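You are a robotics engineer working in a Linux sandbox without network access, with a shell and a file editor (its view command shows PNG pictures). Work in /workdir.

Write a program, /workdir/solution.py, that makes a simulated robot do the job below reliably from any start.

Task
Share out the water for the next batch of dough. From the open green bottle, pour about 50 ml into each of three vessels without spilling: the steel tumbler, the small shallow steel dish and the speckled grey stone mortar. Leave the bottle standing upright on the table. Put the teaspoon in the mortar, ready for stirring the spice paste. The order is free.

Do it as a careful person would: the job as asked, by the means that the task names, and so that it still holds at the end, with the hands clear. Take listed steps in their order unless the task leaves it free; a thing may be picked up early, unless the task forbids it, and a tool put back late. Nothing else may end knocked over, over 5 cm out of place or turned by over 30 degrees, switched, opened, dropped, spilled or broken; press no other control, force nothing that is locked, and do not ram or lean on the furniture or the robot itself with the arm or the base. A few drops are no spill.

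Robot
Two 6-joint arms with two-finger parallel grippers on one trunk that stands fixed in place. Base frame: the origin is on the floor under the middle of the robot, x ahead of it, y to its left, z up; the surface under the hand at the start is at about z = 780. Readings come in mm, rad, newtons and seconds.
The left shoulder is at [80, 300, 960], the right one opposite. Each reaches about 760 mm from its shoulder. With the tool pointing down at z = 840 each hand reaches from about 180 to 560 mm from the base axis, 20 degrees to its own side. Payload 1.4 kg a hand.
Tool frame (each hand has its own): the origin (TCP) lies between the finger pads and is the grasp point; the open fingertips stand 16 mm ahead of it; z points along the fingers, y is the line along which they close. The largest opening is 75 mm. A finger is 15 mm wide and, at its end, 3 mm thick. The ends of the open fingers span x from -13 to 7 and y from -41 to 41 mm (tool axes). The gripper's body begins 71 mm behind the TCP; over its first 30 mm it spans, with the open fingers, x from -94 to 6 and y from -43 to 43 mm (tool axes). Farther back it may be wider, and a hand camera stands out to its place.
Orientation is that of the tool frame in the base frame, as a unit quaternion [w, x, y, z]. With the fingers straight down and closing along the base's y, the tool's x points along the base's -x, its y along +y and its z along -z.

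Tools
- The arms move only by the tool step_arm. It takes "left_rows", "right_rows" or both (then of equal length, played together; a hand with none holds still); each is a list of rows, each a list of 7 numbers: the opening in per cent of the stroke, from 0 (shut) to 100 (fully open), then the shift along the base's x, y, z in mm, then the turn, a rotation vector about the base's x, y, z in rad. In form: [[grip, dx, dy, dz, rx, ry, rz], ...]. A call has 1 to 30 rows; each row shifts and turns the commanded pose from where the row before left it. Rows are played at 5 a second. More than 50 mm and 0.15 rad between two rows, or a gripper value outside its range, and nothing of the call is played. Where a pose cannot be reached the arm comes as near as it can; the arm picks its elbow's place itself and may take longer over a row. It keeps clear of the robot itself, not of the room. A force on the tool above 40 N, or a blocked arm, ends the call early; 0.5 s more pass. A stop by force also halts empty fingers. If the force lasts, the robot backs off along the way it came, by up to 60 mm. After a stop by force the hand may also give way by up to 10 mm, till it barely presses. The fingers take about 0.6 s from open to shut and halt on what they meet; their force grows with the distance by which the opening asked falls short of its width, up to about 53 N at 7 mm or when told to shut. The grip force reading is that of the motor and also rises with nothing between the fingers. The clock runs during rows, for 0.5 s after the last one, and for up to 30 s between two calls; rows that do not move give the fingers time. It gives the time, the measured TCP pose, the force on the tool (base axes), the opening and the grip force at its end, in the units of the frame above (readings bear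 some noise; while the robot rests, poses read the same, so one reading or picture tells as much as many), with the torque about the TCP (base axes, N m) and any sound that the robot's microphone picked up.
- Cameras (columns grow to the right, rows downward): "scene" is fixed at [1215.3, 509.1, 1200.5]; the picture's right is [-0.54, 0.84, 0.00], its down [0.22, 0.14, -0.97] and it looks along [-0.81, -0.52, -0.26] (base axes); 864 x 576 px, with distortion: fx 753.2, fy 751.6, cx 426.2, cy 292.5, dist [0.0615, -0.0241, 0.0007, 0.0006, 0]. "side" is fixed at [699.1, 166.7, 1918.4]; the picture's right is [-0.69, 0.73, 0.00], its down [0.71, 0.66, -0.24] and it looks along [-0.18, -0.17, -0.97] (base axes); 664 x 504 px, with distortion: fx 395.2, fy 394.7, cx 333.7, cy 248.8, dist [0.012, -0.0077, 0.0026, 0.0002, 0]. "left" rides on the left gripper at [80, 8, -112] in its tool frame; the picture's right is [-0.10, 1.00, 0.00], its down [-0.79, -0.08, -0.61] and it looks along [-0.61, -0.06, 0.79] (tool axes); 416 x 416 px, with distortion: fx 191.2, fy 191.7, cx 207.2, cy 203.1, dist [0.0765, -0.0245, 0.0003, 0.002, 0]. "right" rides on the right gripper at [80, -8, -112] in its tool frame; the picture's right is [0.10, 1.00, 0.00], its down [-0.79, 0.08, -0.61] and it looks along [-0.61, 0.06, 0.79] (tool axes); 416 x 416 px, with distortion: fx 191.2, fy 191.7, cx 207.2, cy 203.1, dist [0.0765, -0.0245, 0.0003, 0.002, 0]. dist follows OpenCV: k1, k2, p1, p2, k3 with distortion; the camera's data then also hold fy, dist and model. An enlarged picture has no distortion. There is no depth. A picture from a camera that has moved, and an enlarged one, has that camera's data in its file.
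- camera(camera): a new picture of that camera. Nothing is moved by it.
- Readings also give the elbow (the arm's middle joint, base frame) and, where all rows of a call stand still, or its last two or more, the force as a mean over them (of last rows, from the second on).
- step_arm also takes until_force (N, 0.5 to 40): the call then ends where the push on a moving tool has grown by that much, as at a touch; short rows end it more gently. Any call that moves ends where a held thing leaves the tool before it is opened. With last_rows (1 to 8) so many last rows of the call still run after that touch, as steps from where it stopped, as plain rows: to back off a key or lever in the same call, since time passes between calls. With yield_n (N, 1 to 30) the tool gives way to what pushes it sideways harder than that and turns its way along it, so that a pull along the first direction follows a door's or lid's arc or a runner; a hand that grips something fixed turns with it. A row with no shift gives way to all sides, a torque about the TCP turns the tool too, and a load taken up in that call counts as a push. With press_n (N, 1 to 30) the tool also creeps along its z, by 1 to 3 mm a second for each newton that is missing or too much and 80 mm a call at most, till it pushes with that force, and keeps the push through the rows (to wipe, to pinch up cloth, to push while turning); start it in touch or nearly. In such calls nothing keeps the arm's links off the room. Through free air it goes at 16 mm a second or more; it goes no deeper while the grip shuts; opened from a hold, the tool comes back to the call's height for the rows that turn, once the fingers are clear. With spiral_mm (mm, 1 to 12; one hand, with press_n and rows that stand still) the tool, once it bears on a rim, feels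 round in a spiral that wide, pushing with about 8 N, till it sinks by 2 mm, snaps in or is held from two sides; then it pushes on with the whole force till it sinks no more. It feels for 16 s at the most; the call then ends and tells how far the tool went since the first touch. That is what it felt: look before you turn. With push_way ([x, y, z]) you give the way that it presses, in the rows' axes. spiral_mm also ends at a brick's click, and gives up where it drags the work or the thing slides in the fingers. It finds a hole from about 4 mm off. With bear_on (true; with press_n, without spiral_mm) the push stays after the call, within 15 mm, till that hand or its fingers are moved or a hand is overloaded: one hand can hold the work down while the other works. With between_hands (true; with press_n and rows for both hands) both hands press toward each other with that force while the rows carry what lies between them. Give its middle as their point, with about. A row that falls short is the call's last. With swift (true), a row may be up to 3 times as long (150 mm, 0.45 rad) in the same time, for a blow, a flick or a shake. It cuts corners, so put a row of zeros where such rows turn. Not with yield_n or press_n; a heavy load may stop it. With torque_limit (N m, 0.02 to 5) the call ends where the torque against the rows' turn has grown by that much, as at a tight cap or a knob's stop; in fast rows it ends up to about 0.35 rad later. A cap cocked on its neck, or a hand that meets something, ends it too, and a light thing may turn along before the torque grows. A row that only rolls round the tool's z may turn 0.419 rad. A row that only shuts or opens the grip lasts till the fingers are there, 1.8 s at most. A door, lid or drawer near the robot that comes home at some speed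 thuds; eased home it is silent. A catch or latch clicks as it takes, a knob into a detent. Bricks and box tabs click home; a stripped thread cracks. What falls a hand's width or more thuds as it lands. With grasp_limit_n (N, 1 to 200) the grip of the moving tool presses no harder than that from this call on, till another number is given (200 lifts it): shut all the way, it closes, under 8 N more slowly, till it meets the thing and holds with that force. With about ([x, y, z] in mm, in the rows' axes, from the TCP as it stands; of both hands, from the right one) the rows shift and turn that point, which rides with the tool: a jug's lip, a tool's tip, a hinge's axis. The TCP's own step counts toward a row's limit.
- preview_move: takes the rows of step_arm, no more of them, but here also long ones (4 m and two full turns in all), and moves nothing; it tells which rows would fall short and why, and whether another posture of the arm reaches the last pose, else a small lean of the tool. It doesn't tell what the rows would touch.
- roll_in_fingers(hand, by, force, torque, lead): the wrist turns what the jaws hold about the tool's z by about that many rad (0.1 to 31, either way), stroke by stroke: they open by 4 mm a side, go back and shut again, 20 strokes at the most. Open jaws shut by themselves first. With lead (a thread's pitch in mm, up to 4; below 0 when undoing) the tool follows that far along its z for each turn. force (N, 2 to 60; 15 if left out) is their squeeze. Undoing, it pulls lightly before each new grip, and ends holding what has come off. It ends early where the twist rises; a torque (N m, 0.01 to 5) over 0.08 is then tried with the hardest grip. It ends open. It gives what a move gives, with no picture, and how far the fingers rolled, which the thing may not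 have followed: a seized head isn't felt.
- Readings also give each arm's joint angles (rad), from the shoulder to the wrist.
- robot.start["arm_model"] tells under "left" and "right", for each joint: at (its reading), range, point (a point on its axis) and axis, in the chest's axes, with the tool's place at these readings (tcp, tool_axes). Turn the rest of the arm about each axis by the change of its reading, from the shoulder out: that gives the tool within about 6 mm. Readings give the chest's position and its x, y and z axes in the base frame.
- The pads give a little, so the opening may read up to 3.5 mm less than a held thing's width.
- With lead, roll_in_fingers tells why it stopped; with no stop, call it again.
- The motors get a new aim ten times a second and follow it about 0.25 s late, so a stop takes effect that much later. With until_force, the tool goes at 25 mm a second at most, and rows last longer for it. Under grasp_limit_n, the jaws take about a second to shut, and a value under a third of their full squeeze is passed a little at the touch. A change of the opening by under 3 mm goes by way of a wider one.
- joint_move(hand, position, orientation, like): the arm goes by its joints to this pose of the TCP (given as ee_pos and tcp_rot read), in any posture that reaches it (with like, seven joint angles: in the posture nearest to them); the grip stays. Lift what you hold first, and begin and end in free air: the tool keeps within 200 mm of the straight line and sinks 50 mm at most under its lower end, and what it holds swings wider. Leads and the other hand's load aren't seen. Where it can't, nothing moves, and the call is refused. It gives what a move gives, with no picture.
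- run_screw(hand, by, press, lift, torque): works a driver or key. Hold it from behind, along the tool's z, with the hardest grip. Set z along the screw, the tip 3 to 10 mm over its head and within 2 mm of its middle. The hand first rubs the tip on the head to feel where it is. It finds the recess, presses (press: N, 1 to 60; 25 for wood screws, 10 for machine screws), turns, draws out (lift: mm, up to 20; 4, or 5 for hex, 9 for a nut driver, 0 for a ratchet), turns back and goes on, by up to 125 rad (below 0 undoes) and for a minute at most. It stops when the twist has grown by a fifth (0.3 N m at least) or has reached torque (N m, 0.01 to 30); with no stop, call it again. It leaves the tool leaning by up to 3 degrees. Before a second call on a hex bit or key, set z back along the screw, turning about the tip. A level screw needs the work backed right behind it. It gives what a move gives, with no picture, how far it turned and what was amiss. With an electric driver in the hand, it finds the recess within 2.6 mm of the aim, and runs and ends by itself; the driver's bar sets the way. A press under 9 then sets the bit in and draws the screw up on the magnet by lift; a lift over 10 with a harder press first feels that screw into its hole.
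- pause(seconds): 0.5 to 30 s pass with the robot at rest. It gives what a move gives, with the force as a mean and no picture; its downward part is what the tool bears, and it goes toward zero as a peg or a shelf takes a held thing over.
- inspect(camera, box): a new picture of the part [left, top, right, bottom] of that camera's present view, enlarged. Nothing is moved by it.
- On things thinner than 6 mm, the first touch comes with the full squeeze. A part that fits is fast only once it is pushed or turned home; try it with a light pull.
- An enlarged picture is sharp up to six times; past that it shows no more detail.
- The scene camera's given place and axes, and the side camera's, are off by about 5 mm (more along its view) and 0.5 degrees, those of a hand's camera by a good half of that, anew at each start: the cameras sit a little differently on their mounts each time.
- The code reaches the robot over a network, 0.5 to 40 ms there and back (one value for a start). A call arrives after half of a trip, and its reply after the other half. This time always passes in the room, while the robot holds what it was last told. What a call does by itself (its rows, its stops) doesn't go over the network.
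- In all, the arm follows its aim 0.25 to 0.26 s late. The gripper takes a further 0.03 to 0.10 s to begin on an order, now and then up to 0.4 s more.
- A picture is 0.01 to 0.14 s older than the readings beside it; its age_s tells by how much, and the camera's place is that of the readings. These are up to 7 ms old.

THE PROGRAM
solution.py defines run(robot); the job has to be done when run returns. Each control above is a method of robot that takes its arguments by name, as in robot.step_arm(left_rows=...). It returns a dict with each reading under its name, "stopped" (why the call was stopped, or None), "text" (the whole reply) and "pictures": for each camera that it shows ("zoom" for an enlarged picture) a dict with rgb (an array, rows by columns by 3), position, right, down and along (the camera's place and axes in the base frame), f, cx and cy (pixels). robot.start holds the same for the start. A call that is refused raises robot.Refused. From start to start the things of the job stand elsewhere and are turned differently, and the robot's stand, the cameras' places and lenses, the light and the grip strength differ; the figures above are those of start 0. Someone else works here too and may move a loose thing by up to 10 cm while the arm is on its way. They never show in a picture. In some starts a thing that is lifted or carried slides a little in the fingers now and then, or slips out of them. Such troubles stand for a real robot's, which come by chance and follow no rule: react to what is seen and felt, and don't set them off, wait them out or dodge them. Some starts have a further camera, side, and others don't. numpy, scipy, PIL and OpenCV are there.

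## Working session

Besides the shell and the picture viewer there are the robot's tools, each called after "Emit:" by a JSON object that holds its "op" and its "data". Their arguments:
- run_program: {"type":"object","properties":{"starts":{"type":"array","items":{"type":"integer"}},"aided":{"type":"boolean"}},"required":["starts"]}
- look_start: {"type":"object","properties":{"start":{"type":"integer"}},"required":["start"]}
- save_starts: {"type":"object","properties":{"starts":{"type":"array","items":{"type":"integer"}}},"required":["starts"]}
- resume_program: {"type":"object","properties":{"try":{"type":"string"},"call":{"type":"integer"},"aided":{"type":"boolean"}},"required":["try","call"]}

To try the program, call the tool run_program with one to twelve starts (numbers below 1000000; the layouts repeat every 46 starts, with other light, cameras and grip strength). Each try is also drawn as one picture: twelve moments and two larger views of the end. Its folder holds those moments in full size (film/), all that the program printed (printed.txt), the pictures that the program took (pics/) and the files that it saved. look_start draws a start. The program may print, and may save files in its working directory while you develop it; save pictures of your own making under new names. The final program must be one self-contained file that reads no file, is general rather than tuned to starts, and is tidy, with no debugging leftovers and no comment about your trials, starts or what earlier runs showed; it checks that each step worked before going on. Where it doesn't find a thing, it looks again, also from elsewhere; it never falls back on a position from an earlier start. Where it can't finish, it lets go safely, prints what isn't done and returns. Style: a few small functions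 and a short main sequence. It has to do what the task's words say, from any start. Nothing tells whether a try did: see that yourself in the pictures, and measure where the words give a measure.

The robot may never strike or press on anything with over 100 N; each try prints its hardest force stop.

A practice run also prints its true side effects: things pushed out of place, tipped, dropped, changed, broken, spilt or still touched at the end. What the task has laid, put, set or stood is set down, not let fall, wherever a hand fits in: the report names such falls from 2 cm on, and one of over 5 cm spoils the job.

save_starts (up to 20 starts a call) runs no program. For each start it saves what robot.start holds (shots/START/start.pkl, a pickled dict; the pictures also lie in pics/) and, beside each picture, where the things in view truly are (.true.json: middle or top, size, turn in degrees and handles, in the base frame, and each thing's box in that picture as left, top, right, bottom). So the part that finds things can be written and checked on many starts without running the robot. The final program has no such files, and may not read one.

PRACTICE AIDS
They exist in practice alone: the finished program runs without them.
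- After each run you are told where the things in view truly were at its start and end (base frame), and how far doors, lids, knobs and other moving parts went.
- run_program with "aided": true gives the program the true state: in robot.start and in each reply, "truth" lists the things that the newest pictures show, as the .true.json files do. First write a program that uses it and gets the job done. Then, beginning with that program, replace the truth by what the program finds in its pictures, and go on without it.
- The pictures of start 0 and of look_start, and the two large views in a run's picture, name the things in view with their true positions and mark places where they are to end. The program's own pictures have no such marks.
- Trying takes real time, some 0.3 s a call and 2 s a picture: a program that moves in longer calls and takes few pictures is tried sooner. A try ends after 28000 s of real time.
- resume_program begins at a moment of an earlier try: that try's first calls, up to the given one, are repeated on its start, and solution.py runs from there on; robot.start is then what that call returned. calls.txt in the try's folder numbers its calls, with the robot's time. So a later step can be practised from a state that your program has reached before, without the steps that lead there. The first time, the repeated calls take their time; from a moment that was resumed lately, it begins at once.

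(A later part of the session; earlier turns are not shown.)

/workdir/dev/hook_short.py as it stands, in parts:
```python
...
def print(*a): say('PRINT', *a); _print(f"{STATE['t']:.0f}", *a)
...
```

```bash
cd /workdir && cmp solution.py final_045.py && echo same && wc -l solution.py && ls -d runs/046_start* && python3 -c "
from PIL import Image
import glob
fs=sorted(glob.glob('runs/046_start*/film.png'))
ims=[Image.open(f).convert('RGB').crop((20,600,620,1000)) for f in fs]
W=Image.new('RGB',(1800,1600),'white')
for i,m in enumerate(ims): W.paste(m,((i%3)*600,(i//3)*400))
W.save('/tmp/m046.png');print(fs)
"
```

```text
same
1584 solution.py
runs/046_start138
runs/046_start139
runs/046_start140
runs/046_start141
runs/046_start142
runs/046_start143
runs/046_start144
runs/046_start145
runs/046_start146
runs/046_start147
['runs/046_start138/film.png', 'runs/046_start139/film.png', 'runs/046_start140/film.png', 'runs/046_start141/film.png', 'runs/046_start142/film.png', 'runs/046_start143/film.png', 'runs/046_start144/film.png', 'runs/046_start145/film.png', 'runs/046_start146/film.png', 'runs/046_start147/film.png']
```

View /tmp/m046.png

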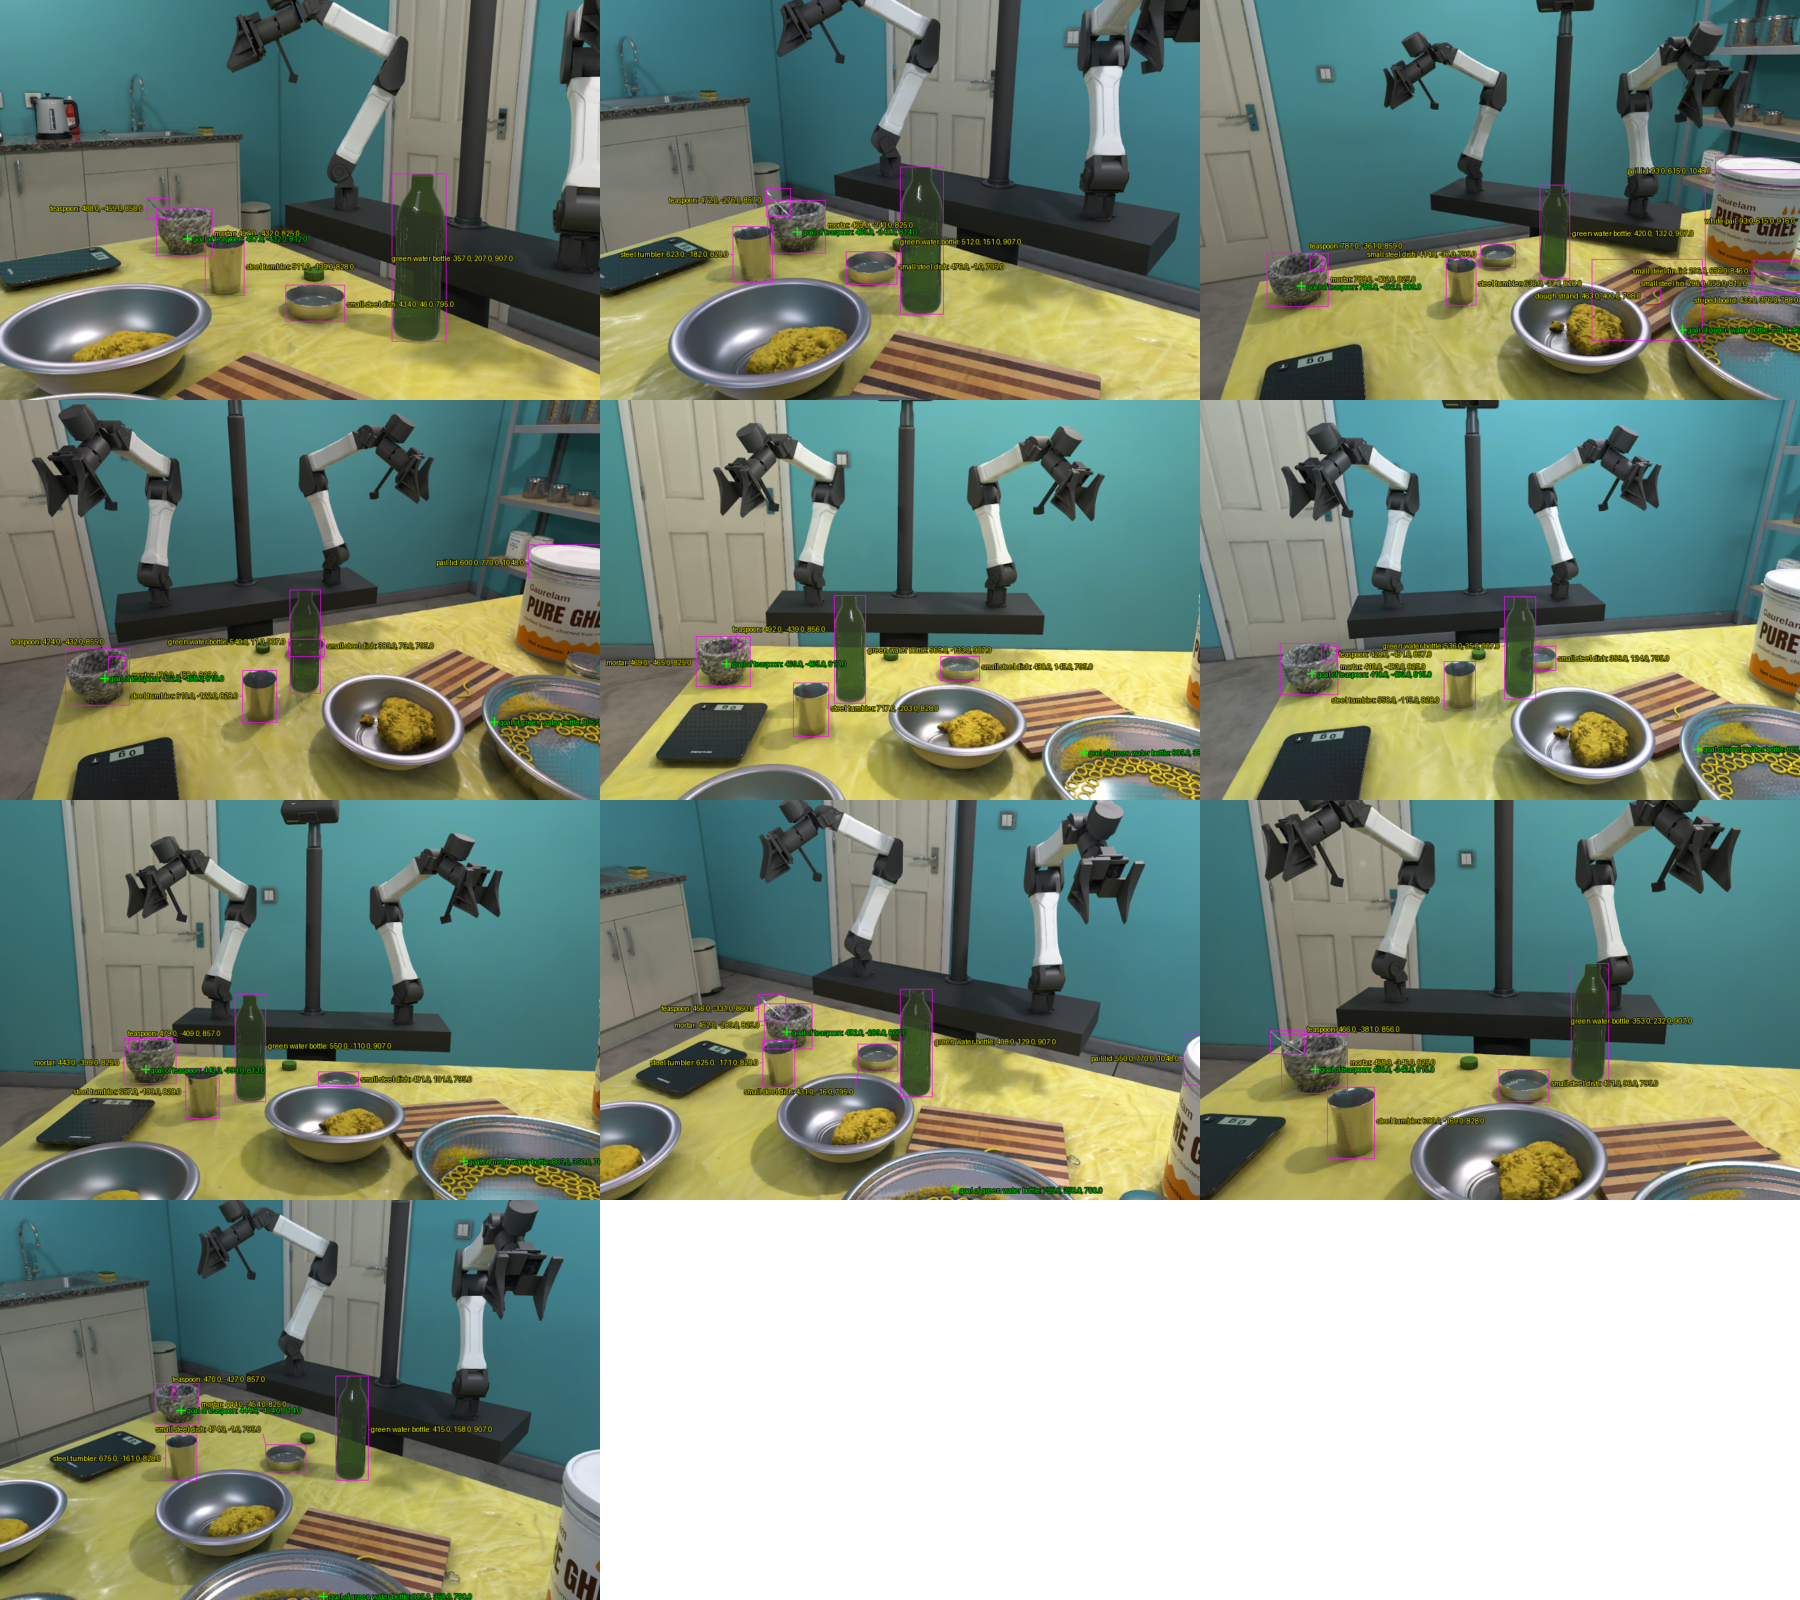

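```bash
cd /workdir && for d in runs/046_start*; do echo "== $d"; tail -n 8 $d/printed.txt; done
```

```text
== runs/046_start138
mortar: 50 ml poured
tumbler: 48 ml poured
dish: 48 ml poured
== runs/046_start139
mortar: 50 ml poured
tumbler: 50 ml poured
dish: 47 ml poured
== runs/046_start140
mortar: 50 ml poured
tumbler: 46 ml poured
dish: 47 ml poured
spoon: the spoon has been moved
spoon: the spoon is not in the fingers
== runs/046_start141
mortar: 55 ml poured
tumbler: 48 ml poured
dish: 48 ml poured
== runs/046_start142
mortar: 48 ml poured
tumbler: 50 ml poured
dish: 46 ml poured
== runs/046_start143
mortar: 50 ml poured
tumbler: 50 ml poured
dish: 46 ml poured
== runs/046_start144
mortar: 48 ml poured
tumbler: 48 ml poured
dish: 50 ml poured
== runs/046_start145
mortar: 52 ml poured
tumbler: 48 ml poured
dish: 54 ml poured
== runs/046_start146
mortar: 50 ml poured
tumbler: 50 ml poured
dish: 47 ml poured
== runs/046_start147
mortar: 52 ml poured
tumbler: 48 ml poured
dish: 46 ml poured
spoon: the spoon is not in the fingers
```

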